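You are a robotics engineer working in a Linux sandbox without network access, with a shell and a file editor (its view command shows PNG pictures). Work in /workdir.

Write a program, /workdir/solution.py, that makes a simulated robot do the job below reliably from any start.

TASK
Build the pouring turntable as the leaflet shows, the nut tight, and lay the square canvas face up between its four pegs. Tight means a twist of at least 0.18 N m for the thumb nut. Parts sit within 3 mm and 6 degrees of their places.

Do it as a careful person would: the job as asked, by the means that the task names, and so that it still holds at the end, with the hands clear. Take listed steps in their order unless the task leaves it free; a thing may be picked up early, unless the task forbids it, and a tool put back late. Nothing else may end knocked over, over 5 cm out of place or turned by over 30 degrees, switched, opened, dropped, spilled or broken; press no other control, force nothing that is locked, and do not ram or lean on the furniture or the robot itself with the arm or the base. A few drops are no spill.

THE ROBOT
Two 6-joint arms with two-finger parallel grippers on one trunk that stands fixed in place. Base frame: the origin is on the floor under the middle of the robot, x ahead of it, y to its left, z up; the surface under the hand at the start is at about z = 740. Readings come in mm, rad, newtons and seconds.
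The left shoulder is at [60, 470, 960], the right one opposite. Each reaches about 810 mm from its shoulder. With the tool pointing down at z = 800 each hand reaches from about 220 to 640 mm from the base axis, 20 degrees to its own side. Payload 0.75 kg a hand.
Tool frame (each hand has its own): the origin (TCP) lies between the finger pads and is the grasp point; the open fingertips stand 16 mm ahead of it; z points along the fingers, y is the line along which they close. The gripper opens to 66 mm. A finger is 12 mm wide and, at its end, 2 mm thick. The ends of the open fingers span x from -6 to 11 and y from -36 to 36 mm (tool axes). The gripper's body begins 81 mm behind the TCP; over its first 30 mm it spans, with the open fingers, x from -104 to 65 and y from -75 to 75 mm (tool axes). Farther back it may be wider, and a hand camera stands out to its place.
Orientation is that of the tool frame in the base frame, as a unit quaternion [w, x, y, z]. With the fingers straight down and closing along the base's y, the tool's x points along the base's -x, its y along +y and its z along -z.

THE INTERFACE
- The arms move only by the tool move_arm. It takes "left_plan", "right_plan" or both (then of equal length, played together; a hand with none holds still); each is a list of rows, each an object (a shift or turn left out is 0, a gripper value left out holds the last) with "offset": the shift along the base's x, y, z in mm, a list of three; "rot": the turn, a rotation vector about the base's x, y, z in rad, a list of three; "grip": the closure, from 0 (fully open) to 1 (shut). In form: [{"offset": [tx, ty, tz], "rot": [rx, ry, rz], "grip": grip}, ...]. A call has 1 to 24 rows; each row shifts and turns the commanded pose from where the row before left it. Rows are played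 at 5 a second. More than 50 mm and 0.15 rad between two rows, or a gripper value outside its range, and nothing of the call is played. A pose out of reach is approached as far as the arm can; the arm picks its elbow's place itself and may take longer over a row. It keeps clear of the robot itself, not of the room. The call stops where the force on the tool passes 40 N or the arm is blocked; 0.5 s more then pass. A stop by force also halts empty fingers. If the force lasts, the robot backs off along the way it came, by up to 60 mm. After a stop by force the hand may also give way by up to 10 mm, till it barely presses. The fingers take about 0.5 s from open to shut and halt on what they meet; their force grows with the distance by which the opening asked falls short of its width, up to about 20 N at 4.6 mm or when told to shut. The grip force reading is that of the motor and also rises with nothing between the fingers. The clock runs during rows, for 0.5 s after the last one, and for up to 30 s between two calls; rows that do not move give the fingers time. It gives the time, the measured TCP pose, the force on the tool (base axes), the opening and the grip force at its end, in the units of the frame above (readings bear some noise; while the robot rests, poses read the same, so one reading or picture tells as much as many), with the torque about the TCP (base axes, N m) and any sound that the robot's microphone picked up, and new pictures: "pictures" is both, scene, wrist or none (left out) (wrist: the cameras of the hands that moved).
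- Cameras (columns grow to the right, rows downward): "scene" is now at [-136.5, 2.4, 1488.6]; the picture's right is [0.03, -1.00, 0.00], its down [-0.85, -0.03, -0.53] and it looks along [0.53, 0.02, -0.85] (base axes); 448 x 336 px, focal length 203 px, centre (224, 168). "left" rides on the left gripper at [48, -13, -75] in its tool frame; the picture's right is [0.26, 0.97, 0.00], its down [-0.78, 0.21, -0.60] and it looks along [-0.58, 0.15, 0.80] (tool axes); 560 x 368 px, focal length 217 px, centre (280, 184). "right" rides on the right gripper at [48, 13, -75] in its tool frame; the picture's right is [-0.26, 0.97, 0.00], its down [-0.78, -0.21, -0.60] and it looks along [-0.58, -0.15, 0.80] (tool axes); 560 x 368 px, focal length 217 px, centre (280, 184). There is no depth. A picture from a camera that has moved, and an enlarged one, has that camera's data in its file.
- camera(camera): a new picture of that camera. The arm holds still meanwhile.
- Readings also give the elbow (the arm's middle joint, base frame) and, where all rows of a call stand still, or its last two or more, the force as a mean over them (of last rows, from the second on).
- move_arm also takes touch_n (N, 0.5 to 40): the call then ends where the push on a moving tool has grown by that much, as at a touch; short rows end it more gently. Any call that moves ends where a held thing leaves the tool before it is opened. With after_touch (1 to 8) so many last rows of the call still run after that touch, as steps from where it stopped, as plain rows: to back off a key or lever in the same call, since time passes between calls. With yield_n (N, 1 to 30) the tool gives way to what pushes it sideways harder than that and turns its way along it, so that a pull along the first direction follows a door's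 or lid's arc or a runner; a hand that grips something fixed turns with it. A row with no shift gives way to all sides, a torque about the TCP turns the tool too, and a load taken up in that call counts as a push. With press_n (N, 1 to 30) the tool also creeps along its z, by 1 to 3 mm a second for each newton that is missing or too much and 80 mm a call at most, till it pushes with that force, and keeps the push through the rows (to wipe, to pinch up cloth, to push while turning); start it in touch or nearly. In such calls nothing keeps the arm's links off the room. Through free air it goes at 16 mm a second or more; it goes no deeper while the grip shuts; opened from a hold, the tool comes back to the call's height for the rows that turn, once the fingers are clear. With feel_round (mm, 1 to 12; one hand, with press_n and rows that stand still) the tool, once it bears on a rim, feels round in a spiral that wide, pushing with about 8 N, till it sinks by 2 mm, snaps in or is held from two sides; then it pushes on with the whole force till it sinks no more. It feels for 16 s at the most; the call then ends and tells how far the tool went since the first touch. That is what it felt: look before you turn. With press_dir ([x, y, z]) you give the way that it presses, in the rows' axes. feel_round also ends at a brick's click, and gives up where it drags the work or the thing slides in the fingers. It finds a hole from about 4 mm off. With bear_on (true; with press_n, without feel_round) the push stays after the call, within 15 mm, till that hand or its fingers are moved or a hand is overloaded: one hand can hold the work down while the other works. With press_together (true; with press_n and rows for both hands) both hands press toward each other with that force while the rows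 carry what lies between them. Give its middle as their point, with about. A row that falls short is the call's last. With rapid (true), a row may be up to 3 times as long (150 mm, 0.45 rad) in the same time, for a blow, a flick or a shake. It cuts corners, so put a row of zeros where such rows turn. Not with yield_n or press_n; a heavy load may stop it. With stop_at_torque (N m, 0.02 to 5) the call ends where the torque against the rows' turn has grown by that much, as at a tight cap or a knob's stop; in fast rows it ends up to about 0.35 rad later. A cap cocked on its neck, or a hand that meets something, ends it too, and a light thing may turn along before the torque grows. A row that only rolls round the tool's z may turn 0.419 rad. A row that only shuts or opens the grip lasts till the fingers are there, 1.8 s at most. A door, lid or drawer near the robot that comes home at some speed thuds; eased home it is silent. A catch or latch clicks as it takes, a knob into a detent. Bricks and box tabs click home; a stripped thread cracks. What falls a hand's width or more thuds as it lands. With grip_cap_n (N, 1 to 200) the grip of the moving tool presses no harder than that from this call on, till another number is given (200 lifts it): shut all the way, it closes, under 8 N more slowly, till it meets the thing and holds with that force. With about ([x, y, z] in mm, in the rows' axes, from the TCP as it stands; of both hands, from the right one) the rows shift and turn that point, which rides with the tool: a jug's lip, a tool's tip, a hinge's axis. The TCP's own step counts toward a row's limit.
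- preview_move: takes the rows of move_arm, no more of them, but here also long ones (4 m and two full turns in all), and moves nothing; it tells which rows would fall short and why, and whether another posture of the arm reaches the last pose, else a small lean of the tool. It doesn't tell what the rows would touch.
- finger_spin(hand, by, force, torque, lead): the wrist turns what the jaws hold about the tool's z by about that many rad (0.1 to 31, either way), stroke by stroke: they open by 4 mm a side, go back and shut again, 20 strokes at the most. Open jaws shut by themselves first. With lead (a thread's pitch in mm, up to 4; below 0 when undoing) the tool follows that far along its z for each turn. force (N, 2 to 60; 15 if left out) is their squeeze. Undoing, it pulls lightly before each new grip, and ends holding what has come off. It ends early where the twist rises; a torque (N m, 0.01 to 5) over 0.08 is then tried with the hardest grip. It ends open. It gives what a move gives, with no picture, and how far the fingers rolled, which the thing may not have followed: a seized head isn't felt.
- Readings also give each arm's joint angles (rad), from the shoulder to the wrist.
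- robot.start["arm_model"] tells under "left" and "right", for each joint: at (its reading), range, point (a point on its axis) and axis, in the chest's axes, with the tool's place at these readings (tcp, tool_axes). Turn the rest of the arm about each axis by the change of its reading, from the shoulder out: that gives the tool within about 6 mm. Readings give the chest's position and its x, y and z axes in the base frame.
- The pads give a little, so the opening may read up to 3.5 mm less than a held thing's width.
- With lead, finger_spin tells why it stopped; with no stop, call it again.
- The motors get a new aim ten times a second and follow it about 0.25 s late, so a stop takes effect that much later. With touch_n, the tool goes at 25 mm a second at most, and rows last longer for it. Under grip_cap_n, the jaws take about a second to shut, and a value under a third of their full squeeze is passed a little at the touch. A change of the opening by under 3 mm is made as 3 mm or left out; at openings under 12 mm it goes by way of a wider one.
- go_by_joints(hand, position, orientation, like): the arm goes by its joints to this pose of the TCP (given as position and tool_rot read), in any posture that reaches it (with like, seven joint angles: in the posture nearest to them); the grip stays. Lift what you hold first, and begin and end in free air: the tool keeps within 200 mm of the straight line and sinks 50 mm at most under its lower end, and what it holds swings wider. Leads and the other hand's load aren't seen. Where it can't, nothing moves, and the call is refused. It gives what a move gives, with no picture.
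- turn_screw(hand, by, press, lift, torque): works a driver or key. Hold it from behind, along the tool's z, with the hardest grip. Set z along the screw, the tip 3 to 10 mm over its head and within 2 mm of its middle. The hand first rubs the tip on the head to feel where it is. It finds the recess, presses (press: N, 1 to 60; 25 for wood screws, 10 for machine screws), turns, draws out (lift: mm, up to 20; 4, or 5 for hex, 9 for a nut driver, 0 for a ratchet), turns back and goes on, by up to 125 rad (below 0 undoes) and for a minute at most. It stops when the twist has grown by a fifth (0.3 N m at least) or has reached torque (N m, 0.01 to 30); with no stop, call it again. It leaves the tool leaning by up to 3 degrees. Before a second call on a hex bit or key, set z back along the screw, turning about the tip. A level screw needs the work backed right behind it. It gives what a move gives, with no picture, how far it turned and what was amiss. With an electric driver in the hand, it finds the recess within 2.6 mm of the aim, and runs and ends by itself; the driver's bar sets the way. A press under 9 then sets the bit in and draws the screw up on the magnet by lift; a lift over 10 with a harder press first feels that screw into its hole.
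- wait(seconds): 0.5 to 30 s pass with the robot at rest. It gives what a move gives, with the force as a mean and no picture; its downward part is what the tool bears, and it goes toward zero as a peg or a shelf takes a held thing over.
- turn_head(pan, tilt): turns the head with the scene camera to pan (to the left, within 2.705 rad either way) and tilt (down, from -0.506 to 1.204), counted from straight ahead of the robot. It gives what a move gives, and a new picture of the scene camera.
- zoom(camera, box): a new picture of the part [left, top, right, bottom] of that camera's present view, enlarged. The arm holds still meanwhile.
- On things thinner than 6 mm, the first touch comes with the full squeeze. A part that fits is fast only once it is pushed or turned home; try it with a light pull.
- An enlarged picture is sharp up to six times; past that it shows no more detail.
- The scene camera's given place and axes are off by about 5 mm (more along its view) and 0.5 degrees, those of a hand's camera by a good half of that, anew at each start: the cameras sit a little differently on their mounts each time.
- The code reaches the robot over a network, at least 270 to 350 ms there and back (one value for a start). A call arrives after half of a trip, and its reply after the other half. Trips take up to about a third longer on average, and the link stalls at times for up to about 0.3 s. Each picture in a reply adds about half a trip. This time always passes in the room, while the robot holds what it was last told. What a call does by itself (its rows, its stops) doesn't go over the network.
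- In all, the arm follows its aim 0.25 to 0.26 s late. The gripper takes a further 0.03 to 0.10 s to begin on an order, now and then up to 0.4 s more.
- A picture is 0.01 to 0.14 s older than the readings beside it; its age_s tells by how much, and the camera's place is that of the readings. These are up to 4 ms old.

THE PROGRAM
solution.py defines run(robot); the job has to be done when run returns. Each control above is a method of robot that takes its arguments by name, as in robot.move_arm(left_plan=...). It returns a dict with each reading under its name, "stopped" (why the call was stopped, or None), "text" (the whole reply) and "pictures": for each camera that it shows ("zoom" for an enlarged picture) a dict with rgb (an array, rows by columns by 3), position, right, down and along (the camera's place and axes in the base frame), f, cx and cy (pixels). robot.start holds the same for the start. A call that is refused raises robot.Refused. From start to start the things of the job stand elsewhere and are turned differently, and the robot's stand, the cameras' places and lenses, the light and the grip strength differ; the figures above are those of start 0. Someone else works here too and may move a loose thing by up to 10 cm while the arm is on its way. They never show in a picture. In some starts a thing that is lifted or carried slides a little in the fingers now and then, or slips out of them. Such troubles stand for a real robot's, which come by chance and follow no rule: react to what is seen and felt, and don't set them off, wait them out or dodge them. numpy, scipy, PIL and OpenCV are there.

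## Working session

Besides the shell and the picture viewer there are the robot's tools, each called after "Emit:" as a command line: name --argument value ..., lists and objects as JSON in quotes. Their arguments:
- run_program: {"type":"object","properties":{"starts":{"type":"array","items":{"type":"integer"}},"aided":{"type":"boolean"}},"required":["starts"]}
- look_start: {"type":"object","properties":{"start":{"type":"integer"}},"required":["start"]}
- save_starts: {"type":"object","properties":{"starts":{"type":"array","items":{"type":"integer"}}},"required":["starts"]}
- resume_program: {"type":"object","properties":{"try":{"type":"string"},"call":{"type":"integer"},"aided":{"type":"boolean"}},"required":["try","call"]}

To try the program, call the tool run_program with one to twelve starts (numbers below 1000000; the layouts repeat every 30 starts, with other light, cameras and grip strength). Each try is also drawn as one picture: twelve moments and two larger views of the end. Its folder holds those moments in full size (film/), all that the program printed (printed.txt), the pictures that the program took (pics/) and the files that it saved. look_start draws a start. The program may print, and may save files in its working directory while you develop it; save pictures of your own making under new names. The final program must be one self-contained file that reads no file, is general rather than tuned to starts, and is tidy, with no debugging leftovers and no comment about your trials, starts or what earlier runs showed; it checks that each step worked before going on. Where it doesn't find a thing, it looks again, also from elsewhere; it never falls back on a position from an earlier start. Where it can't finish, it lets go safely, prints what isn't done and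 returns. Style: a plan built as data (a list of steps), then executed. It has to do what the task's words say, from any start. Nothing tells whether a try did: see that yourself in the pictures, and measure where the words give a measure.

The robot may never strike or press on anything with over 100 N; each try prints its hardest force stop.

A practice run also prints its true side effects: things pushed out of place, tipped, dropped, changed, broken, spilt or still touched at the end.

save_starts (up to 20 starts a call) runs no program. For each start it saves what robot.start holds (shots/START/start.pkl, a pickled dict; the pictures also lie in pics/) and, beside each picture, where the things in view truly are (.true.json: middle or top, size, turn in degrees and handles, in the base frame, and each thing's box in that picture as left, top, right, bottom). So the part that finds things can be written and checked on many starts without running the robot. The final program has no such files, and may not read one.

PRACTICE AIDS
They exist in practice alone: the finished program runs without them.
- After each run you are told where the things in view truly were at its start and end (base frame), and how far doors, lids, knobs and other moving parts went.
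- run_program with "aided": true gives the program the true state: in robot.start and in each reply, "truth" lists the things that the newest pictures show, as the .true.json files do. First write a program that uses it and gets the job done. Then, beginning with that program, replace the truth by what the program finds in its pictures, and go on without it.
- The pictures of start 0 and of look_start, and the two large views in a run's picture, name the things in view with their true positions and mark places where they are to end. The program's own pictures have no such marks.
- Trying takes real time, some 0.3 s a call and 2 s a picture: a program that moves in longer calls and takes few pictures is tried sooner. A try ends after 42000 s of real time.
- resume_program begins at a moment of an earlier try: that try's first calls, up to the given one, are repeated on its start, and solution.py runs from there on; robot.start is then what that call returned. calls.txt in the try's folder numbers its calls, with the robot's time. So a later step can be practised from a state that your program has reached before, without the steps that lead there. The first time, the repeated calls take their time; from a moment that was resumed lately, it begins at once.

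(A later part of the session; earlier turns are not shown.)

```bash
cd /workdir; cat src/50_world.py src/60_hand.py
```

```text
# ---------------------------------------------------------------- the estimate of the world

class Frame:
    """A pose, known up to a twist in its own axes, that rides on a parent frame."""

    def __init__(self, world, parent, local, spread):
        self.world, self.parent, self.local = world, parent, local
        self.slots = world.add(self, spread)

    @property
    def pose(self):
        return self.local if self.parent is None else self.parent.pose @ self.local

    def jacobian(self):
        """How the frame moves, as a twist in the base frame, with each entry of the filter."""
        J = np.zeros((6, len(self.world.covariance))) if self.parent is None else self.parent.jacobian()
        J[:, self.slots] += adjoint(self.pose)
        return J

    def correct(self, change):
        self.local = self.local @ from_twist(change)


class Flange:
    """Where an arm truly ends: its base is shifted and its joints read off by fixed amounts."""

    def __init__(self, world, arm):
        self.world, self.arm, self.local = world, arm, np.zeros(9)
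        self.slots = world.add(self, [5, 5, 5, 0.012, 0.015, 0.025, 0.045, 0.045, 0.05])
        self.key = self.known = None

    def state(self):
        key = (self.arm.q.tobytes(), self.local.tobytes())
        if key != self.key:
            q, base = self.arm.q + self.local[3:], self.local[:3]
            self.key = key
            self.known = pose(t=base) @ self.arm.kinematics.tool(q), self.arm.kinematics.jacobian(q, -base)
        return self.known

    @property
    def pose(self):
        return self.state()[0]

    def jacobian(self):
        J = np.zeros((6, len(self.world.covariance)))
        J[:, self.slots] = np.c_[np.eye(6)[:, :3], self.state()[1]]
        return J

    def correct(self, change):
        self.local = self.local + change


class Thing(Frame):
    def __init__(self, world, name, shape, parent=None):
        super().__init__(world, parent, np.eye(4), np.zeros(6))
        self.name, self.shape, self.known = name, shape, parent is not None

    @property
    def root(self):
        """The lowest of the things that this one is mounted on."""
        return self.parent.root if isinstance(self.parent, Thing) else self


@dataclass
class Match:
    """How a thing's model fits a picture."""
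    score: float = 0.0
    seen: float = 0.0       # the share of its edges that is in view
    surprise: float = 0.0   # how far it is from where it was expected, in standard deviations
    good: bool = False

    def __bool__(self):
        return bool(self.good)


class World:
    """The Kalman filter over all frames."""

    def __init__(self):
        self.frames, self.things, self.covariance = [], [], np.zeros((0, 0))

    def add(self, frame, spread):
        old = len(self.covariance)
        self.covariance = np.pad(self.covariance, (0, len(spread)))
        self.covariance[old:, old:] = np.diag(np.square(spread))
        self.frames.append(frame)
        if isinstance(frame, Thing):
            self.things.append(frame)
        return slice(old, old + len(spread))

    def loosen(self, frame, spread, axes=None):
        """Adds doubt about a frame; axes is the pose, in that frame, in which spread is meant."""
        A = np.eye(len(spread)) if axes is None else adjoint(axes)
        self.covariance[frame.slots, frame.slots] += A @ np.diag(np.square(spread)) @ A.T

    def put(self, thing, parent, local, spread, axes=None):
        """Gives a thing a new place, forgetting the old one."""
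        thing.parent, thing.local, thing.known = parent, local, True
        self.covariance[thing.slots] = self.covariance[:, thing.slots] = 0
        self.loosen(thing, spread, axes)

    def hand_over(self, thing, parent):
        """Lets a thing ride on another frame from where it is."""
        T, J = thing.pose, thing.jacobian()
        F = np.eye(len(self.covariance))
        F[thing.slots] = adjoint(inverse(T)) @ (J if parent is None else J - parent.jacobian())
        self.covariance = F @ self.covariance @ F.T
        thing.parent, thing.local = parent, T if parent is None else inverse(parent.pose) @ T

    def pin(self, thing, axis, value, spread):
        """Takes in that one coordinate of a thing on its parent is known."""
        column = self.covariance[:, thing.slots.start + axis]
        gain = column / (column[thing.slots.start + axis] + spread ** 2)
        self.covariance = self.covariance - np.outer(gain, column)
        self.restore(self.snapshot(), gain * (value - thing.local[axis, 3]))

    def fade(self, frame, spread, keep):
        """Lets a frame's estimate fade toward none, with that spread."""
        frame.local = from_twist(keep * to_twist(frame.local))
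        self.covariance[frame.slots] *= keep
        self.covariance[:, frame.slots] *= keep
        self.loosen(frame, np.array(spread) * math.sqrt(1 - keep ** 2))

    def snapshot(self):
        return [frame.local for frame in self.frames]

    def restore(self, snapshot, change=None):
        for frame, local in zip(self.frames, snapshot):
            frame.local = local
            if change is not None:
                frame.correct(change[frame.slots])

    @staticmethod
    def relative(thing, other):
        """How the thing moves against another frame, in its own axes, with each entry of the filter."""
        return adjoint(inverse(thing.pose)) @ (thing.jacobian() - other.jacobian())

    def in_sight(self, view, points, skip=()):
        """Which points of the base frame are in the picture and not behind something."""
        camera = view.camera.pose
        visible = view.shows(apply(inverse(camera), points))
        for other in self.things:
            if other in skip or not other.known or not visible.any():
                continue
            back = inverse(other.pose)
            near, eye = apply(back, points[visible]), apply(back, camera[:3, 3])
            rays = eye - near
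            share = np.clip(-(near * rays).sum(1) / (rays * rays).sum(1), 0, 1)
            if np.linalg.norm(near + share[:, None] * rays, axis=1).min() > other.shape.radius + other.shape.height:
                continue
            grow = 1.0 if other.name == "fingers" else -0.12
            visible[visible] = ~np.any([solid.hides(near, rays, grow) for solid in other.shape.solids], 0)
        return visible

    def outline(self, view, thing):
        """Points and tangents of the thing's edges that should be seen, and their share of all."""
        T = thing.pose
        eye = apply(inverse(T), view.camera.pose[:3, 3])
        density = view.focal / max(np.linalg.norm(eye), 30) / 4
        counts = [int(np.clip(edge.length * density, 4, 70)) for edge in thing.shape.edges]
        samples = [edge.sample((np.arange(n) + 0.5) / n, eye) for edge, n in zip(thing.shape.edges, counts)]
        points, tangents = (np.vstack(part) for part in zip(*samples))
        if thing.name == "fingers":
            facing = np.ones(len(points), bool)
        else:
            facing = ~np.any([solid.hides(points, eye - points, -0.12) for solid in thing.shape.solids], 0)
        lengths = np.repeat([edge.length / n for edge, n in zip(thing.shape.edges, counts)], counts)[facing]
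        points, tangents = points[facing], tangents[facing]
        visible = self.in_sight(view, apply(T, points), skip=[thing])
        return points[visible], tangents[visible], lengths[visible].sum() / (lengths.sum() + 1e-9)

    @staticmethod
    def linearise(view, M, points, tangents):
        """Pixels and normals of edge points, and how the pixels move with a twist of the thing."""
        at = apply(M, points)
        lens = np.zeros((len(at), 2, 3))
        lens[:, 0, 0] = lens[:, 1, 1] = 1
        lens[:, :, 2] = -at[:, :2] / at[:, 2:]
        lens = lens * (view.focal / at[:, 2])[:, None, None] @ M[:3, :3]
        along = np.einsum("nij,nj->ni", lens, tangents)
        normals = np.c_[-along[:, 1], along[:, 0]] / (np.linalg.norm(along, axis=1)[:, None] + 1e-9)
        motion = np.concatenate([lens, np.cross(points[:, None], lens)], axis=2)
        return view.project(at), normals, motion, np.einsum("ni,nij->nj", normals, motion)

    @staticmethod
    def sweep(view, pixels, normals, motion, rows, doubt):
        """Searches the likely twists on a grid; gives the best and the grid's step in pixels."""
        values, vectors = np.linalg.eigh(doubt)
        root = vectors * np.sqrt(np.maximum(values, 0))
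        _, spreads, ways = np.linalg.svd(rows @ root / math.sqrt(len(rows)), full_matrices=False)
        spreads, ways = spreads[:6], ways[:6]
        if spreads[0] < 1.5:
            return None, 0.0
        step = 1.5
        while np.prod(2 * np.floor(3.2 * spreads / step) + 1) > 6000:
            step *= 1.25
        ranges = [np.arange(-n, n + 1) * step / max(s, 1e-9)
                  for s, n in zip(spreads, np.floor(3.2 * spreads / step))]
        grid = np.stack(np.meshgrid(*ranges), -1).reshape(-1, len(ranges))
        grid = grid[np.linalg.norm(grid, axis=1) < 3.6]
        twists = grid @ ways @ root.T
        some = np.linspace(0, len(pixels) - 1, min(len(pixels), 200)).astype(int)
        moved = pixels[some] + np.einsum("nij,kj->kni", motion[some], twists)
        support = view.edge_support(moved, normals[some], min(6, max(1, round(step * 0.6))))
        return twists[(support - 0.006 * (grid ** 2).sum(1)).argmax()], step

    def align(self, view, things):
        """Finds roughly how a camera stands, from all these things at once."""
        for _ in range(3):
            parts = []
            for thing in things:
                points, tangents, _ = self.outline(view, thing)
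                if len(points) >= 8:
                    M, H = inverse(view.camera.pose) @ thing.pose, self.relative(thing, view.camera)
                    pixels, normals, motion, rows = self.linearise(view, M, points, tangents)
                    parts.append((pixels, normals, motion @ H, rows @ H))
            if len(parts) < 3:
                return
            pixels, normals, motion, rows = map(np.concatenate, zip(*parts))
            P = self.covariance
            if ((rows @ P) * rows).sum(1).mean() < 4 ** 2:
                return
            change, step = self.sweep(view, pixels, normals, motion, rows, P)
            information = rows.T @ rows / len(rows) / (0.7 * step) ** 2
            self.restore(self.snapshot(), change)
            P = np.linalg.solve(np.eye(len(P)) + P @ information, P)
            self.covariance = (P + P.T) / 2

    def fit(self, view, thing, search=None, commit=True):
        """Fits the thing's edges to a picture and, if they fit, learns from it.

        search is the spread of the search in the thing's axes, if not that of the filter.
        """
        points, tangents, seen = self.outline(view, thing)
        if len(points) < 12 or seen < 0.15:
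            return Match()
        eye = apply(inverse(thing.pose), view.camera.pose[:3, 3])
        pixel = np.linalg.norm(eye) / view.focal
        size = min(thing.shape.radius, 40)
        slack = np.diag([0.05 ** 2 + (0.15 * pixel) ** 2] * 3 + [(0.1 / size) ** 2 + (0.3 * pixel / size) ** 2] * 3)
        slack[:3, :3] += np.outer(eye, eye) * ((0.02 ** 2 + (0.15 * pixel) ** 2) / size ** 2)
        before, P = self.snapshot(), self.covariance
        change, own = np.zeros(len(P)), np.zeros(6)
        H = self.relative(thing, view.camera)
        doubt = H @ P @ H.T + slack if search is None else np.diag(np.square(search))
        spreads, sweeps = [2.5, 1.8, 1.3, 1.0, 1.0], 3
        while spreads:
            M = inverse(view.camera.pose) @ thing.pose @ from_twist(own)
            pixels, normals, motion, rows = self.linearise(view, M, points, tangents)
            twist, step = self.sweep(view, pixels, normals, motion, rows, doubt) if sweeps else (None, 0)
            if twist is not None:
                information = rows.T @ rows / len(rows) / (0.4 * step) ** 2
                pull = information @ twist
                doubt = doubt @ np.linalg.inv(np.eye(6) + information / 4 @ doubt)
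                sweeps -= 1
            else:
                sweeps, spread = 0, spreads.pop(0)
                distance, weight = view.nearest_edges(pixels, normals, spread)
                information = rows.T @ (rows * weight[:, None]) / spread ** 2
                pull = rows.T @ (weight * distance) / spread ** 2
            H = self.relative(thing, view.camera)
            prior = H @ P @ H.T + slack
            gain = np.linalg.inv(np.eye(6) + information @ prior)
            push = gain @ (pull + information @ (H @ change + own))
            change, own = P @ H.T @ push, slack @ push
            self.restore(before, change)
            if sweeps or len(spreads) == 3:
                points, tangents, seen = self.outline(view, thing)
                if len(points) < 12:
                    self.restore(before)
                    return Match()
        match = Match(float(weight.mean()), seen, math.sqrt(max(push @ prior @ push, 0)))
        match.good = match.score > 0.33 and match.surprise < 6 and self.has_colour(view, thing)
        if match.good and commit:
            P = P - P @ H.T @ gain @ information @ H @ P
            self.covariance = (P + P.T) / 2
        else:
            self.restore(before)
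        return match

    def has_colour(self, view, thing):
        shape = thing.shape
        if not shape.colour or thing.name == "leaflet":
            return True
        x, y = np.mgrid[-1:1:11j, -1:1:11j].reshape(2, -1) * np.array(shape.face[:2])[:, None]
        on_face = shape.covers(x, y, -1.5) & (np.hypot(x, y) > shape.inner + 1)
        points = apply(thing.pose, np.c_[x, y, 0 * x + shape.face[2]][on_face])
        points = points[self.in_sight(view, points)]
        return len(points) < 6 or shows_colour(view.colours(points), shape.colour, False).mean() > 0.4

    def balance(self, view):
        """Sets a picture's colour gains by the bare table; False if too little of it is seen."""
        camera = view.camera.pose
        pixels = np.mgrid[0.05:0.95:24j, 0.05:0.95:16j].reshape(2, -1).T * view.size
        rays = np.c_[(pixels - view.centre) / view.focal, np.ones(len(pixels))] @ camera[:3, :3].T
        rays = rays[rays[:, 2] < -0.1]
        points = camera[:3, 3] + rays * ((TABLE + 0.5 - camera[2, 3]) / rays[:, 2:])
        points = points[(np.abs(points[:, 0] - 410) < 210) & (np.abs(points[:, 1]) < 480)]
        points = points[self.in_sight(view, points)]
        if len(points) < 30:
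            return False
        view.gains = np.ones(3)
        view.gains = np.array([140, 95, 65]) / np.maximum(np.median(view.colours(points), 0), 5)
        return True

    def candidates(self, view, thing, level):
        """Places at which a thing that stands on that level might be, by its colour, best first."""
        shape = thing.shape
        cell = 1.5 if shape.radius < 30 else 3.0
        x, y = np.mgrid[150:798:cell, -552:552:cell]
        points = np.stack([x, y, np.full(x.shape, level + shape.face[2] + 0.5)], -1)
        eye, stride = view.camera.pose[:3, 3], round(6 / cell)
        some = points[stride // 2::stride, stride // 2::stride]
        rays = some.reshape(-1, 3) - eye
        supports = [other for other in self.things if other.shape.colour == "wood"]
        valid = self.in_sight(view, eye + rays * (TABLE - eye[2]) / rays[:, 2:], skip=supports + [thing])
        valid &= view.focal > 0.42 * np.linalg.norm(rays, axis=1)
        valid = np.kron(valid.reshape(some.shape[:2]), np.ones((stride, stride), bool)).ravel()
        points = points.reshape(-1, 3)
        valid[valid] = view.shows(apply(inverse(view.camera.pose), points[valid]))
        if valid.sum() < 50:
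            return []
        hit = np.zeros(x.size, np.float32)
        hit[valid] = shows_colour(view.colours(points[valid]), shape.colour, True)
        if hit.sum() * cell ** 2 < 0.5 * shape.face[0] * shape.face[1]:
            return []
        hit, valid = hit.reshape(x.shape), valid.reshape(x.shape).astype(np.float32)
        rim = min(20, 0.3 * shape.radius + 3)
        half = int((shape.radius + 2 * rim) / cell)
        u, v = np.mgrid[-half:half + 1, -half:half + 1] * cell
        best, yaws = np.full(x.shape, -1.0), np.zeros(x.shape)
        angles = np.arange(0, shape.period, 8 / shape.radius) if shape.period else [0.0]
        for yaw in np.arange(-0.5, 0.5, 0.03) if thing.name == "leaflet" else angles:
            a, b = u * math.cos(yaw) + v * math.sin(yaw), v * math.cos(yaw) - u * math.sin(yaw)
            inside = shape.covers(a, b) & (np.hypot(a, b) >= shape.inner)
            around = shape.covers(a, b, rim + 2) & ~shape.covers(a, b, 2)
            if thing.name == "leaflet":
                inside, around = inside & (a > 0), (inside & (a < -3)) | (around & (a > 0) & (a < shape.face[0]))
            (sum_in, seen_in), (sum_out, seen_out) = (
                [cv2.filter2D(image, -1, (mask / mask.sum()).astype(np.float32), borderType=cv2.BORDER_CONSTANT)
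                 for image in (hit, valid)] for mask in (inside, around))
            score = sum_in / (seen_in + 0.03) - 0.8 * sum_out / (seen_out + 0.03)
            score = np.where(seen_in > 0.45, score, -1)
            yaws[score > best] = yaw
            best = np.maximum(best, score)
        found = []
        while len(found) < 4 and best.max() > 0.3:
            at = np.unravel_index(best.argmax(), best.shape)
            found.append(shift(x[at], y[at], level) @ turn_z(yaws[at]))
            best[np.hypot(x - x[at], y - y[at]) < shape.radius] = -1
        return found


# ---------------------------------------------------------------- cameras and hands

class Camera(Frame):
    """A camera, a little off its given mount."""

    def __init__(self, world, robot, name, parent, local, spread):
        super().__init__(world, parent, local, spread)
        self.robot, self.name, self.gains = robot, name, np.ones(3)
        self.wide = View(robot.start["pictures"][name], self)

    def frame_points(self, points, border):
        """The part of the picture that holds these points."""
        pixels, size = self.wide.project(apply(inverse(self.pose), points)), self.wide.size
        low, high = np.clip(pixels.min(0) - border, 0, size), np.clip(pixels.max(0) + border, 0, size)
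        extent = size * min(0.999, max(0.25, *((high - low) / size)))
        corner = np.clip((low + high - extent) / 2, 0, size - extent - 1e-3)
        return np.r_[corner, corner + extent]

    def shoot(self, part=None):
        if part is None:
            reply = self.robot.camera(camera=self.name)
        else:
            reply = self.robot.zoom(camera=self.name, box=part.tolist())
        picture = next(iter(reply["pictures"].values()))
        self.note(camera_pose(picture))
        view = View(picture, self)
        if self.world.balance(view):
            self.gains = view.gains
        view.gains = self.gains
        return view

    def note(self, given):
        """Takes over the pose that the robot gives with a picture."""
        self.parent.local = given


class HandCamera(Camera):
    def __init__(self, world, robot, arm, tool):
        given = camera_pose(robot.start["pictures"][arm.side])
        self.arm, self.mount, self.last = arm, inverse(arm.kinematics.tool(arm.q)) @ given, arm.q
        super().__init__(world, robot, arm.side, tool, self.mount, [3, 3, 3, 0.007, 0.007, 0.007])

    def note(self, given):
        self.arm.q = self.arm.kinematics.refine(self.arm.q, given @ inverse(self.mount))
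        self.world.fade(self.parent, Hand.PLAY, math.exp(-0.002 - np.linalg.norm(self.arm.q - self.last) / 4))
        self.last = self.arm.q


class Hand:
    """An arm with its gripper and camera, handled by the poses that it truly takes."""

    PLAY = [1, 1, 1, 0.003, 0.003, 0.003]    # what the arm's calibration leaves unexplained
    OPEN = 66.0

    def __init__(self, world, robot, side):
        self.world, self.side, self.sign = world, side, 1 if side == "left" else -1
        self.arm = Arm(robot, side)
        self.kinematics = self.arm.kinematics
        self.flange = Flange(world, self.arm)
        self.tool = Frame(world, self.flange, np.eye(4), self.PLAY)
        self.camera = HandCamera(world, robot, self.arm, self.tool)
        self.fingers = Thing(world, "fingers", finger_shape(self.arm.gap), self.tool)
        self.body, self.held, self.busy = body_points(side), None, False

    def true_pose(self, q):
        return pose(t=self.flange.local[:3]) @ self.kinematics.tool(q + self.flange.local[3:]) @ self.tool.local

    def joints_for(self, T, near=None):
        """The joint readings at which the tool truly has this pose; None if it cannot."""
        q = self.kinematics.solve(pose(t=-self.flange.local[:3]) @ T @ inverse(self.tool.local), near)
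        if q is None:
            return None
        q = q - self.flange.local[3:]
        return q if self.kinematics.margin(q) > 0.02 else None

    def joints_toward(self, T, near):
        """As joints_for, but drawn in toward the shoulder as far as is needed."""
        inward = -turn_z(self.bearing_of(T))[:3, 0]
        for pull in range(0, 200, 10):
            q = self.joints_for(pose(t=pull * inward) @ T, near)
            if q is not None:
                return q
        return None

    def bearing_of(self, T):
        """The direction from the shoulder to a pose, seen from above."""
        x, y = T[:2, 3] - self.kinematics.shoulder[:2]
        return math.atan2(y, x)

    def reach_to(self, T):
        return apart(T, self.kinematics.shoulder)

    def cloud(self, gap, load=None):
        """Points on the hand and its load in the tool's frame, each with the room that it needs."""
        points = np.vstack([finger_points(gap), self.body])
        margins = np.minimum(1.2 + 0.07 * (16 - points[:, 2]), 10)
        if load is not None:
            carried = apply(load.local, shape_points(load.shape))
            points, margins = np.vstack([points, carried]), np.r_[margins, np.full(len(carried), 2.0)]
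        return points, margins

    def set_gap(self, gap):
        if abs(gap - self.arm.gap) > 1:
            self.arm.play([{"grip": float(np.clip(1 - gap / self.OPEN, 0, 1))}, {}])
            self.fingers.shape = finger_shape(self.arm.gap)

    def follow(self, path, speed=35.0, gap=None, **options):
        """Goes through these joint angles, and makes sure that nothing stopped it."""
        if gap is not None:
            self.set_gap(gap)
        stopped = self.arm.drive(path, speed, **options)["stopped"]
        if stopped:
            raise Trouble(f"the {self.side} hand was stopped: {stopped}")

    def go(self, goal, speed=12.0, **options):
        """Goes straight to a pose."""
        step = step_between(self.tool.pose, goal)
        count = math.ceil(max(np.linalg.norm(step[:3]) / 20, np.linalg.norm(step[3:]) / 0.1, 1))
        path = [self.arm.q]
        for share in np.arange(1, count + 1) / count:
            path.append(self.joints_toward(stepped(self.tool.pose, share * step), path[-1]))
            if path[-1] is None:
                raise Trouble(f"the {self.side} hand does not reach there")
        self.follow(path[1:], speed, **options)

    def rise(self, height):
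        self.go(shift(z=height) @ self.tool.pose)

    def nudge(self, move, turn=(0, 0, 0), speed=8.0):
        """Shifts and turns the tool a little."""
        q = self.arm.q + self.flange.local[3:]
        J = self.kinematics.jacobian(q, self.kinematics.tool(q)[:3, 3])
        weights = np.array([1, 1, 1, 200, 200, 200])
        change = np.linalg.solve((J.T * weights ** 2) @ J + 9 * np.eye(6), (J.T * weights ** 2) @ np.r_[move, turn])
        self.follow([self.arm.q + change], speed)

    def settle(self, goal, within=1.5, tries=5):
        """Corrects the tool's pose till it is near the goal; tells whether it is."""
        for attempt in range(tries + 1):
            error = step_between(self.tool.pose, goal)
            askew = np.linalg.norm(error[3:]) > 0.016
            if np.linalg.norm(error[:3]) < within and not askew:
                return True
            if attempt < tries:
                self.nudge(error[:3] * 0.85, error[3:] * askew)
        return np.linalg.norm(error[:3]) < 2 * within
```

```bash
cd /workdir; cat src/70_bench.py src/80_plans.py
```

```text
# ---------------------------------------------------------------- the bench

PAD = np.array([1.8, 0.0, 12.0])    # the middle of the pads' gripping part, in the tool's frame

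# The things in the order in which they are sought, each with what it may stand on, and how high.
STOCK = [("canvas", [(None, 40)]), ("foot", [(None, 0)]), ("leaflet", [(None, 0)]),
         ("blue arm", [(None, 0)]), ("pink arm", [(None, 0)]),
         ("peg block", [(None, 0)]), ("washer board", [(None, 0)]),
         ("hub", [(None, 0), ("foot", 10)]), ("bearing", [(None, 0), ("foot", 10)]),
         *[("peg", [("peg block", 4), (None, 0), ("foot", 10)])] * 4,
         ("nut", [("washer board", 8), (None, 0), ("foot", 10)]),
         ("washer", [("washer board", 16), (None, 0), ("foot", 10)])]

# Where the left hand looks from, mirrored for the right: x, y, yaw, lean.
LOOKOUTS = [(330, 300, -1.1, 0.0), (300, 200, 0.0, 0.55), (340, 200, 0.9, -0.2), (300, 20, 0.0, 0.55),
            (300, 380, 0.0, 0.55), (450, 300, 1.57, 0.3), (450, 150, 1.57, 0.3), (450, 150, -1.57, 0.3)]


def tool_pose(point, yaw=0.0, lean=0.0):
    """The tool with its pads at a point, turned by yaw and leaning about its closing axis."""
    return pose(t=point) @ turn_z(yaw) @ turn_y(math.pi + lean) @ pose(t=-PAD)


class Room:
    """The things as obstacles, where they are now."""

    def __init__(self, world, skip=()):
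        self.things = [(thing, thing.pose, inverse(thing.pose)) for thing in world.things
                       if thing.known and thing.name != "fingers" and thing not in skip]

    def distances(self, points, within=60.0):
        """From each point to the nearest thing, up to within."""
        least = np.full(len(points), within)
        for thing, T, back in self.things:
            near = ((points - T[:3, 3]) ** 2).sum(1) < (math.hypot(thing.shape.radius, thing.shape.height) + within) ** 2
            if near.any():
                local = apply(back, points[near])
                least[near] = np.min([least[near]] + [solid.distance(local) for solid in thing.shape.solids], 0)
        return least

    def clearance(self, hand, q, cloud):
        """The room that a hand has to spare at these joint angles."""
        points, margins = cloud
        true = apply(hand.true_pose(q), points)
        spare = np.minimum(self.distances(true, 40.0), true[:, 2] - TABLE) - margins
        as_read = apply(hand.kinematics.tool(q), points) - (0, 0, TABLE)
        return min(spare.min(), SHAPES["deck"].solids[0].distance(as_read).min())


class Bench:
    """Keeps track of all that stands on the table, and moves the hands among it."""

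    def __init__(self, robot):
        self.robot, self.world = robot, World()
        self.left, self.right = self.hands = [Hand(self.world, robot, side) for side in SIDES]
        head = Frame(self.world, None, np.eye(4), np.zeros(6))
        self.scene = Camera(self.world, robot, "scene", head, np.eye(4), [4, 4, 7, 0.009, 0.009, 0.009])
        self.stock = {Thing(self.world, name, SHAPES[name]): levels for name, levels in STOCK}
        self.deck, self.stand, self.rib = (Thing(self.world, name, SHAPES[name]) for name in ("deck", "stand", "rib"))
        self.world.put(self.deck, None, shift(z=TABLE), np.zeros(6))
        self.calibrated = False

    def __getitem__(self, name):
        return self.all(name)[0]

    def all(self, name):
        return [thing for thing in self.stock if thing.name == name]

    def missing(self):
        return [thing for thing in self.stock if not thing.known and thing.name != "leaflet"]

    # ------------------------------------------------------------ seeing

    def look(self, hand, *wanted, close_up=False):
        """Takes a picture with a hand's camera; tells whether all wanted things were made out."""
        part = None
        if close_up:
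            points = np.vstack([apply(thing.pose, shape_points(thing.shape)) for thing in wanted])
            part = hand.camera.frame_points(points, 30)
        self.view = hand.camera.shoot(part)
        self.world.fit(self.view, hand.fingers)
        self.matches = self.study(self.view, wanted)
        return all(self.matches.get(thing) for thing in wanted)

    def study(self, view, wanted=()):
        """Fits the known things to a picture, the wanted ones last and with a wider search if need be."""
        eye = view.camera.pose[:3, 3]
        size = {thing: view.focal * min(thing.shape.radius, 50) / np.linalg.norm(thing.pose[:3, 3] - eye)
                for thing in self.stock if thing.known and thing.name != "leaflet"}
        self.world.align(view, [thing for thing in size if size[thing] > 5])
        others = sorted((thing for thing in size if size[thing] > 9 and thing not in wanted), key=size.get, reverse=True)
        matches = {thing: self.world.fit(view, thing) for thing in others}
        for thing in wanted:
            matches[thing] = self.world.fit(view, thing) or self.refit(view, thing)
        return matches

    def refit(self, view, thing):
        """Fits a thing that may have been knocked or turned a little, or have slid in the fingers."""
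        before = self.world.covariance.copy()
        if any(thing is hand.held for hand in self.hands):
            self.world.loosen(thing, [3, 0.3, 3, 0.02, 0.15, 0.03], inverse(thing.local) @ pose(t=PAD))
        else:
            self.world.loosen(thing.root, [5, 5, 0.5, 0.003, 0.003, 0.1 * bool(thing.root.shape.period)])
            if thing.root is not thing:
                self.let_spin(0.15)
        match = self.world.fit(view, thing)
        match.good = match.good and match.score > 0.42
        if not match:
            self.world.covariance = before
        return match

    def let_spin(self, angle):
        """Allows for the turntable having turned by about this much."""
        if self["blue arm"].parent is self["hub"]:
            self.world.loosen(self["blue arm"], [0, 0, 0, 0, 0, angle])

    def place_at(self, thing, T):
        self.world.put(thing, None, T, [25, 25, 0.4, 0.003, 0.003, 0.08 * bool(thing.shape.period)])

    def discover(self, views, thing):
        """Seeks a thing all over these pictures, and takes the place that fits best."""
        search, best = [3, 3, 0, 0, 0, 0.04 * bool(thing.shape.period)], (0.4, None, None)
        for name, level in self.stock[thing]:
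            support = self[name] if name else None
            if best[0] > 0.55 or (support and not support.known):
                continue
            room = Room(self.world, [support, self.rib, self.stand] + [o for o in self.stock if o.root is thing])
            for view in views:
                thing.known = False
                for T in self.world.candidates(view, thing, TABLE + level):
                    if support and not support.shape.covers(*apply(inverse(support.pose), T[:3, 3])[:2]):
                        continue
                    if room.distances(apply(T, shape_points(thing.shape))).min() < -5 and thing.name != "leaflet":
                        continue
                    self.place_at(thing, T)
                    match = self.world.fit(view, thing, search, commit=False)
                    merit = match.score - 0.1 if thing.name == "leaflet" else match.score * math.sqrt(match.seen)
                    if match and merit > best[0]:
                        best = (merit, view, T)
        thing.known = False
        if best[1]:
            self.place_at(thing, best[2])
            self.world.fit(best[1], thing, search)
            for view in views:
                if view is not best[1]:
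                    self.world.fit(view, thing)
            self.add_support(thing)

    def add_support(self, thing):
        """Notes the stand under the canvas and the rib under the washer, which are hard to see."""
        x, y, z = thing.pose[:3, 3]
        if thing.name == "canvas":
            yaw = math.pi / 2 + wrap(heading(thing.pose), math.pi / 2)
            self.world.put(self.stand, None, shift(x, y, TABLE) @ turn_z(yaw), np.zeros(6))
        if thing.name == "washer" and z > TABLE + 12:
            self.world.put(self.rib, None, shift(x, y, z - 8) @ turn_z(heading(self["washer board"].pose)), np.zeros(6))

    def survey(self):
        """Looks over the whole table, with the hands' cameras too while something is missing."""
        for hand in self.hands:
            self.park(hand)
        self.scene.note(camera_pose(self.robot.turn_head(pan=0, tilt=1.0)["pictures"]["scene"]))
        parts = [self.scene.frame_points([(x, y + aside, TABLE) for x in (210, 720) for aside in (-170, 170)], 0)
                 for y in (300, 0, -300)]
        views = [self.scene.shoot(part) for part in parts]
        studies = [self.study(view) for view in views]
        for thing in self.stock:
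            matches = [study[thing] for study in studies if thing in study]
            if thing.parent is None and not any(matches) and any(match.seen > 0.7 for match in matches):
                thing.known = False
        for thing in self.stock:
            if not thing.known:
                self.discover(views, thing)
        for hand in () if self.calibrated else self.hands:
            for lookout, gap in zip(LOOKOUTS, (66, 35, 15)):
                self.look_out(hand, *lookout, gap)
            self.park(hand)
        self.calibrated = True
        for hand in self.hands:
            for lookout in LOOKOUTS[1:]:
                if self.missing():
                    self.look_out(hand, *lookout, hand.OPEN)
            self.park(hand)

    def look_out(self, hand, x, y, yaw, lean, gap):
        T = tool_pose((x, y * hand.sign, 920), yaw * hand.sign, lean)
        if hand.joints_for(T) is not None:
            self.travel(hand, T, gap)
            self.look(hand)
            for thing in self.missing():
                self.discover([self.view], thing)

    # ------------------------------------------------------------ moving

    def travel(self, hand, goal, gap=None):
        """Takes a hand to a pose through free air, no higher than is needed."""
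        here, start = hand.tool.pose, hand.arm.q
        end = hand.joints_for(goal, start)
        if end is None:
            raise Trouble(f"the {hand.side} hand does not reach there")
        room = Room(self.world, [other.held for other in self.hands])
        cloud = hand.cloud(max(hand.arm.gap, gap or 0), hand.held)
        enough = min(12, *(room.clearance(hand, q, cloud) - 1 for q in (start, end)))
        routes = []
        for rise in (0, 25, 50, 80, 120, 170):
            top = max(here[2, 3], goal[2, 3]) + rise
            up, over = (hand.joints_toward(shift(z=top - T[2, 3]) @ T, q) for T, q in ((here, start), (goal, end)))
            if up is not None and over is not None:
                way = [q for a, b in itertools.pairwise([start, up, over, end])
                       for q in np.linspace(a, b, 2 + int(np.abs(b - a).max() / 0.04))[1:]]
                routes.append((min(enough, *(room.clearance(hand, q, cloud) for q in way)), -rise, [up, over, end]))
                if routes[-1][0] >= enough:
                    break
        spare, _, (up, over, end) = max(routes, key=lambda route: route[:2], default=(-99, 0, [None] * 3))
        if spare < min(enough, 0) - 2:
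            raise Trouble(f"no free way for the {hand.side} hand")
        hand.follow([up, up, over, over, end], gap=gap)

    def park(self, hand):
        goal = tool_pose((330, 450 * hand.sign, 970))
        if np.linalg.norm(hand.tool.pose[:3, 3] - goal[:3, 3]) > 50:
            self.travel(hand, goal)


# ---------------------------------------------------------------- choosing grasps and places

@dataclass
class Grip:
    """How a kind of thing is held from above."""
    width: float
    tips: float             # how far the fingertips stay above its underside
    along: tuple = (0,)     # where along it

    @property
    def opening(self):
        return self.width + 15


GRIPS = {"bearing": Grip(35, 2), "hub": Grip(48, 9), "blue arm": Grip(30, 2.5, (-25, 25)),
         "pink arm": Grip(30, 2.5, (-29, 29)), "washer": Grip(24, -3), "nut": Grip(27, 2), "peg": Grip(28, 14)}
LEANS = (0, 0.15, -0.15, 0.3, -0.3, 0.45, -0.45, 0.6, -0.6)
ALL_ROUND = [turn_z(a) for a in np.arange(24) * math.pi / 12]
HALF_TURNS = ALL_ROUND[::12]


@dataclass
class Seat:
    """Where a thing goes, with heights over that place."""
    base: Thing | None
    place: np.ndarray
    depth: float = 0.0      # where it begins to go in
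    home: float = 2.0       # from where it would slide home by itself
    drop: float = 0.5       # where it is let go
    turns: list = field(default_factory=lambda: ALL_ROUND)

    @property
    def pose(self):
        return self.place if self.base is None else self.base.pose @ self.place


@dataclass
class Move:
    """A way to take a thing to its seat."""
    cost: float
    hand: Hand
    thing: Thing
    hold: np.ndarray        # the tool in the thing's frame
    turn: np.ndarray        # the thing in the seat's frame


def holds(thing, leans):
    """The tool's poses on a thing, but for turns about its axis, each with what its lean costs."""
    grip = GRIPS[thing.name]
    for lean, along in itertools.product(leans, grip.along):
        height = grip.tips + 4 * math.cos(lean) + 5 * abs(math.sin(lean))
        yield 2 * abs(lean), tool_pose((along, 0, height), 0, lean)


def strain(hand, room, cloud, T, lift):
    """How hard it is for a hand to work at this pose and up to lift above it; infinite if it cannot."""
    low, high = (hand.joints_for(shift(z=z) @ T) for z in (3.5, lift))
    if low is None or high is None:
        return math.inf
    margin = min(hand.kinematics.margin(low), hand.kinematics.margin(high))
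    spare = room.clearance(hand, low, cloud) if margin > 0.08 else -1
    if spare < 0.5:
        return math.inf
    return 4 * max(0, 0.45 - margin) + 0.3 * max(0, 4 - spare) + 0.05 * abs(low[5])


def easiest(hand, room, cloud, base, turns, hold, lift):
    """The turn of a hold about a base that strains a hand least, after that strain."""
    return min(((strain(hand, room, cloud, base @ turn @ hold, lift), turn) for turn in turns), key=lambda o: o[0])


def plan_move(bench, thing, source, seat, leans=LEANS, hands=None):
    """The easiest way to take a thing from the pose source to a seat; None if there is none."""
    here, there = Room(bench.world, [] if np.allclose(source, thing.pose) else [thing]), Room(bench.world, [thing])
    own_turns = HALF_TURNS if thing.shape.period else ALL_ROUND
    best = Move(math.inf, None, None, None, None)
    for hand in hands or bench.hands:
        cloud = hand.cloud(GRIPS[thing.name].opening)
        for cost, hold in holds(thing, leans):
            if cost < best.cost:
                taking, own = easiest(hand, here, cloud, source, own_turns, hold, 40)
                if cost + taking < best.cost:
                    putting, turn = easiest(hand, there, cloud, seat.pose, seat.turns, hold, seat.depth + 30)
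                    if cost + taking + putting < best.cost:
                        best = Move(cost + taking + putting, hand, thing, own @ hold, turn @ inverse(own))
    return best if best.hand else None


def footprint(thing, T):
    return apply(T, shape_points(thing.shape))


def free_seats(bench, thing, near):
    """Places on the bare table for a thing, the roomiest and nearest first."""
    room, turn = Room(bench.world, [thing]), turn_z(math.pi / 2 * bool(thing.shape.period))
    places = [shift(x, y, TABLE) @ turn for x in range(260, 540, 30) for y in range(-420, 421, 30)]
    spares = [min(room.distances(footprint(thing, T)).min(), apart(T, bench["foot"].pose) - 110) for T in places]
    ranked = sorted((apart(T, near) - 5 * min(spare, 45), n) for n, (T, spare) in enumerate(zip(places, spares))
                    if spare > 15)
    return [Seat(None, places[n], turns=HALF_TURNS if thing.shape.period else ALL_ROUND) for _, n in ranked]


def within_reach(bench, T):
    """Whether the right hand can work upright, with some reach to spare, over a foot that stands here."""
    over = tool_pose((*T[:2, 3], TABLE + 120), bench.right.bearing_of(T))
    q = bench.right.joints_for(over)
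    return q is not None and bench.right.kinematics.margin(q) > 0.2


def plan_shove(bench):
    """How to slide the foot by its hub to a free place within reach: the hand, its hold and the way."""
    foot, hub = bench["foot"], bench["hub"]
    room = Room(bench.world, [thing for thing in bench.stock if thing.root is foot])
    start, options = foot.pose[:3, 3], []
    pegs = [peg.pose for peg in bench.all("peg") if peg.parent is None]
    for x, y in itertools.product(range(295, 500, 10), range(-140, 101, 10)):
        way = np.array([x - start[0], y - start[1], 0])
        if within_reach(bench, shift(x, y)):
            track = np.linspace(start, start + way, 12) + (0, 0, 8)
            spare = room.distances(track, 130.0) - 70
            if spare.min() > min(7, spare[0] - 1):
                crowding = max(0, 150 - min(apart((x, y), peg) for peg in pegs))
                options.append((np.linalg.norm(way) + 3 * crowding + 3 * max(0, 35 - spare[-1])
                                + 4 * max(0, 15 - spare.min()), way))
    for _, way in sorted(options, key=lambda option: option[0]):
        plans = []
        for hand, (cost, hold), side in itertools.product(bench.hands, holds(hub, LEANS), (-1, 1)):
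            T = pose(t=hub.pose[:3, 3]) @ turn_z(math.atan2(way[1], way[0]) + side * math.pi / 2) @ hold
            cloud = hand.cloud(GRIPS["hub"].opening)
            cost += sum(strain(hand, room, cloud, pose(t=share * way) @ T, 40) for share in (0, 0.5, 1))
            plans.append((cost, hand, inverse(hub.pose) @ T))
        cost, hand, hold = min(plans, key=lambda plan: plan[0])
        if cost < 6:
            return hand, hold, way
    raise Trouble("no free place for the foot within reach")


def plan_drag(bench, arm):
    """How to draw a cross arm away from the robot by a fingertip in its middle hole: hand, hold and way."""
    room, corner = Room(bench.world, [arm]), np.array([-2.5, 0, 16])
    hole = apply(arm.pose, (0, 0, 14))
    ways = [np.array([x - hole[0], y, 0]) for x in (250, 265, 280) for y in (0, -25, 25, -50, -75)]
    spare = lambda way: min(room.distances(footprint(arm, pose(t=share * way) @ arm.pose)).min() for share in (0.5, 1))
    way = min(ways, key=lambda way: np.linalg.norm(way) - 6 * min(spare(way), 22))
    plans = []
    for hand, lean, yaw in itertools.product(bench.hands, (0.4, 0.5, 0.6), (0, 0.3, -0.3)):
        T = pose(t=hole) @ turn_z(yaw) @ shift(1.2, 0, -2.5) @ turn_y(math.pi + lean) @ pose(t=-corner)
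        cost = lean + abs(yaw) + sum(strain(hand, room, hand.cloud(0), pose(t=share * way) @ T, 40) for share in (0, 1))
        plans.append((cost, hand, inverse(arm.pose) @ T))
    cost, hand, hold = min(plans, key=lambda plan: plan[0])
    if math.isinf(cost) or spare(way) < 2:
        raise Trouble(f"the {arm.name} cannot be taken hold of")
    return hand, hold, way
```

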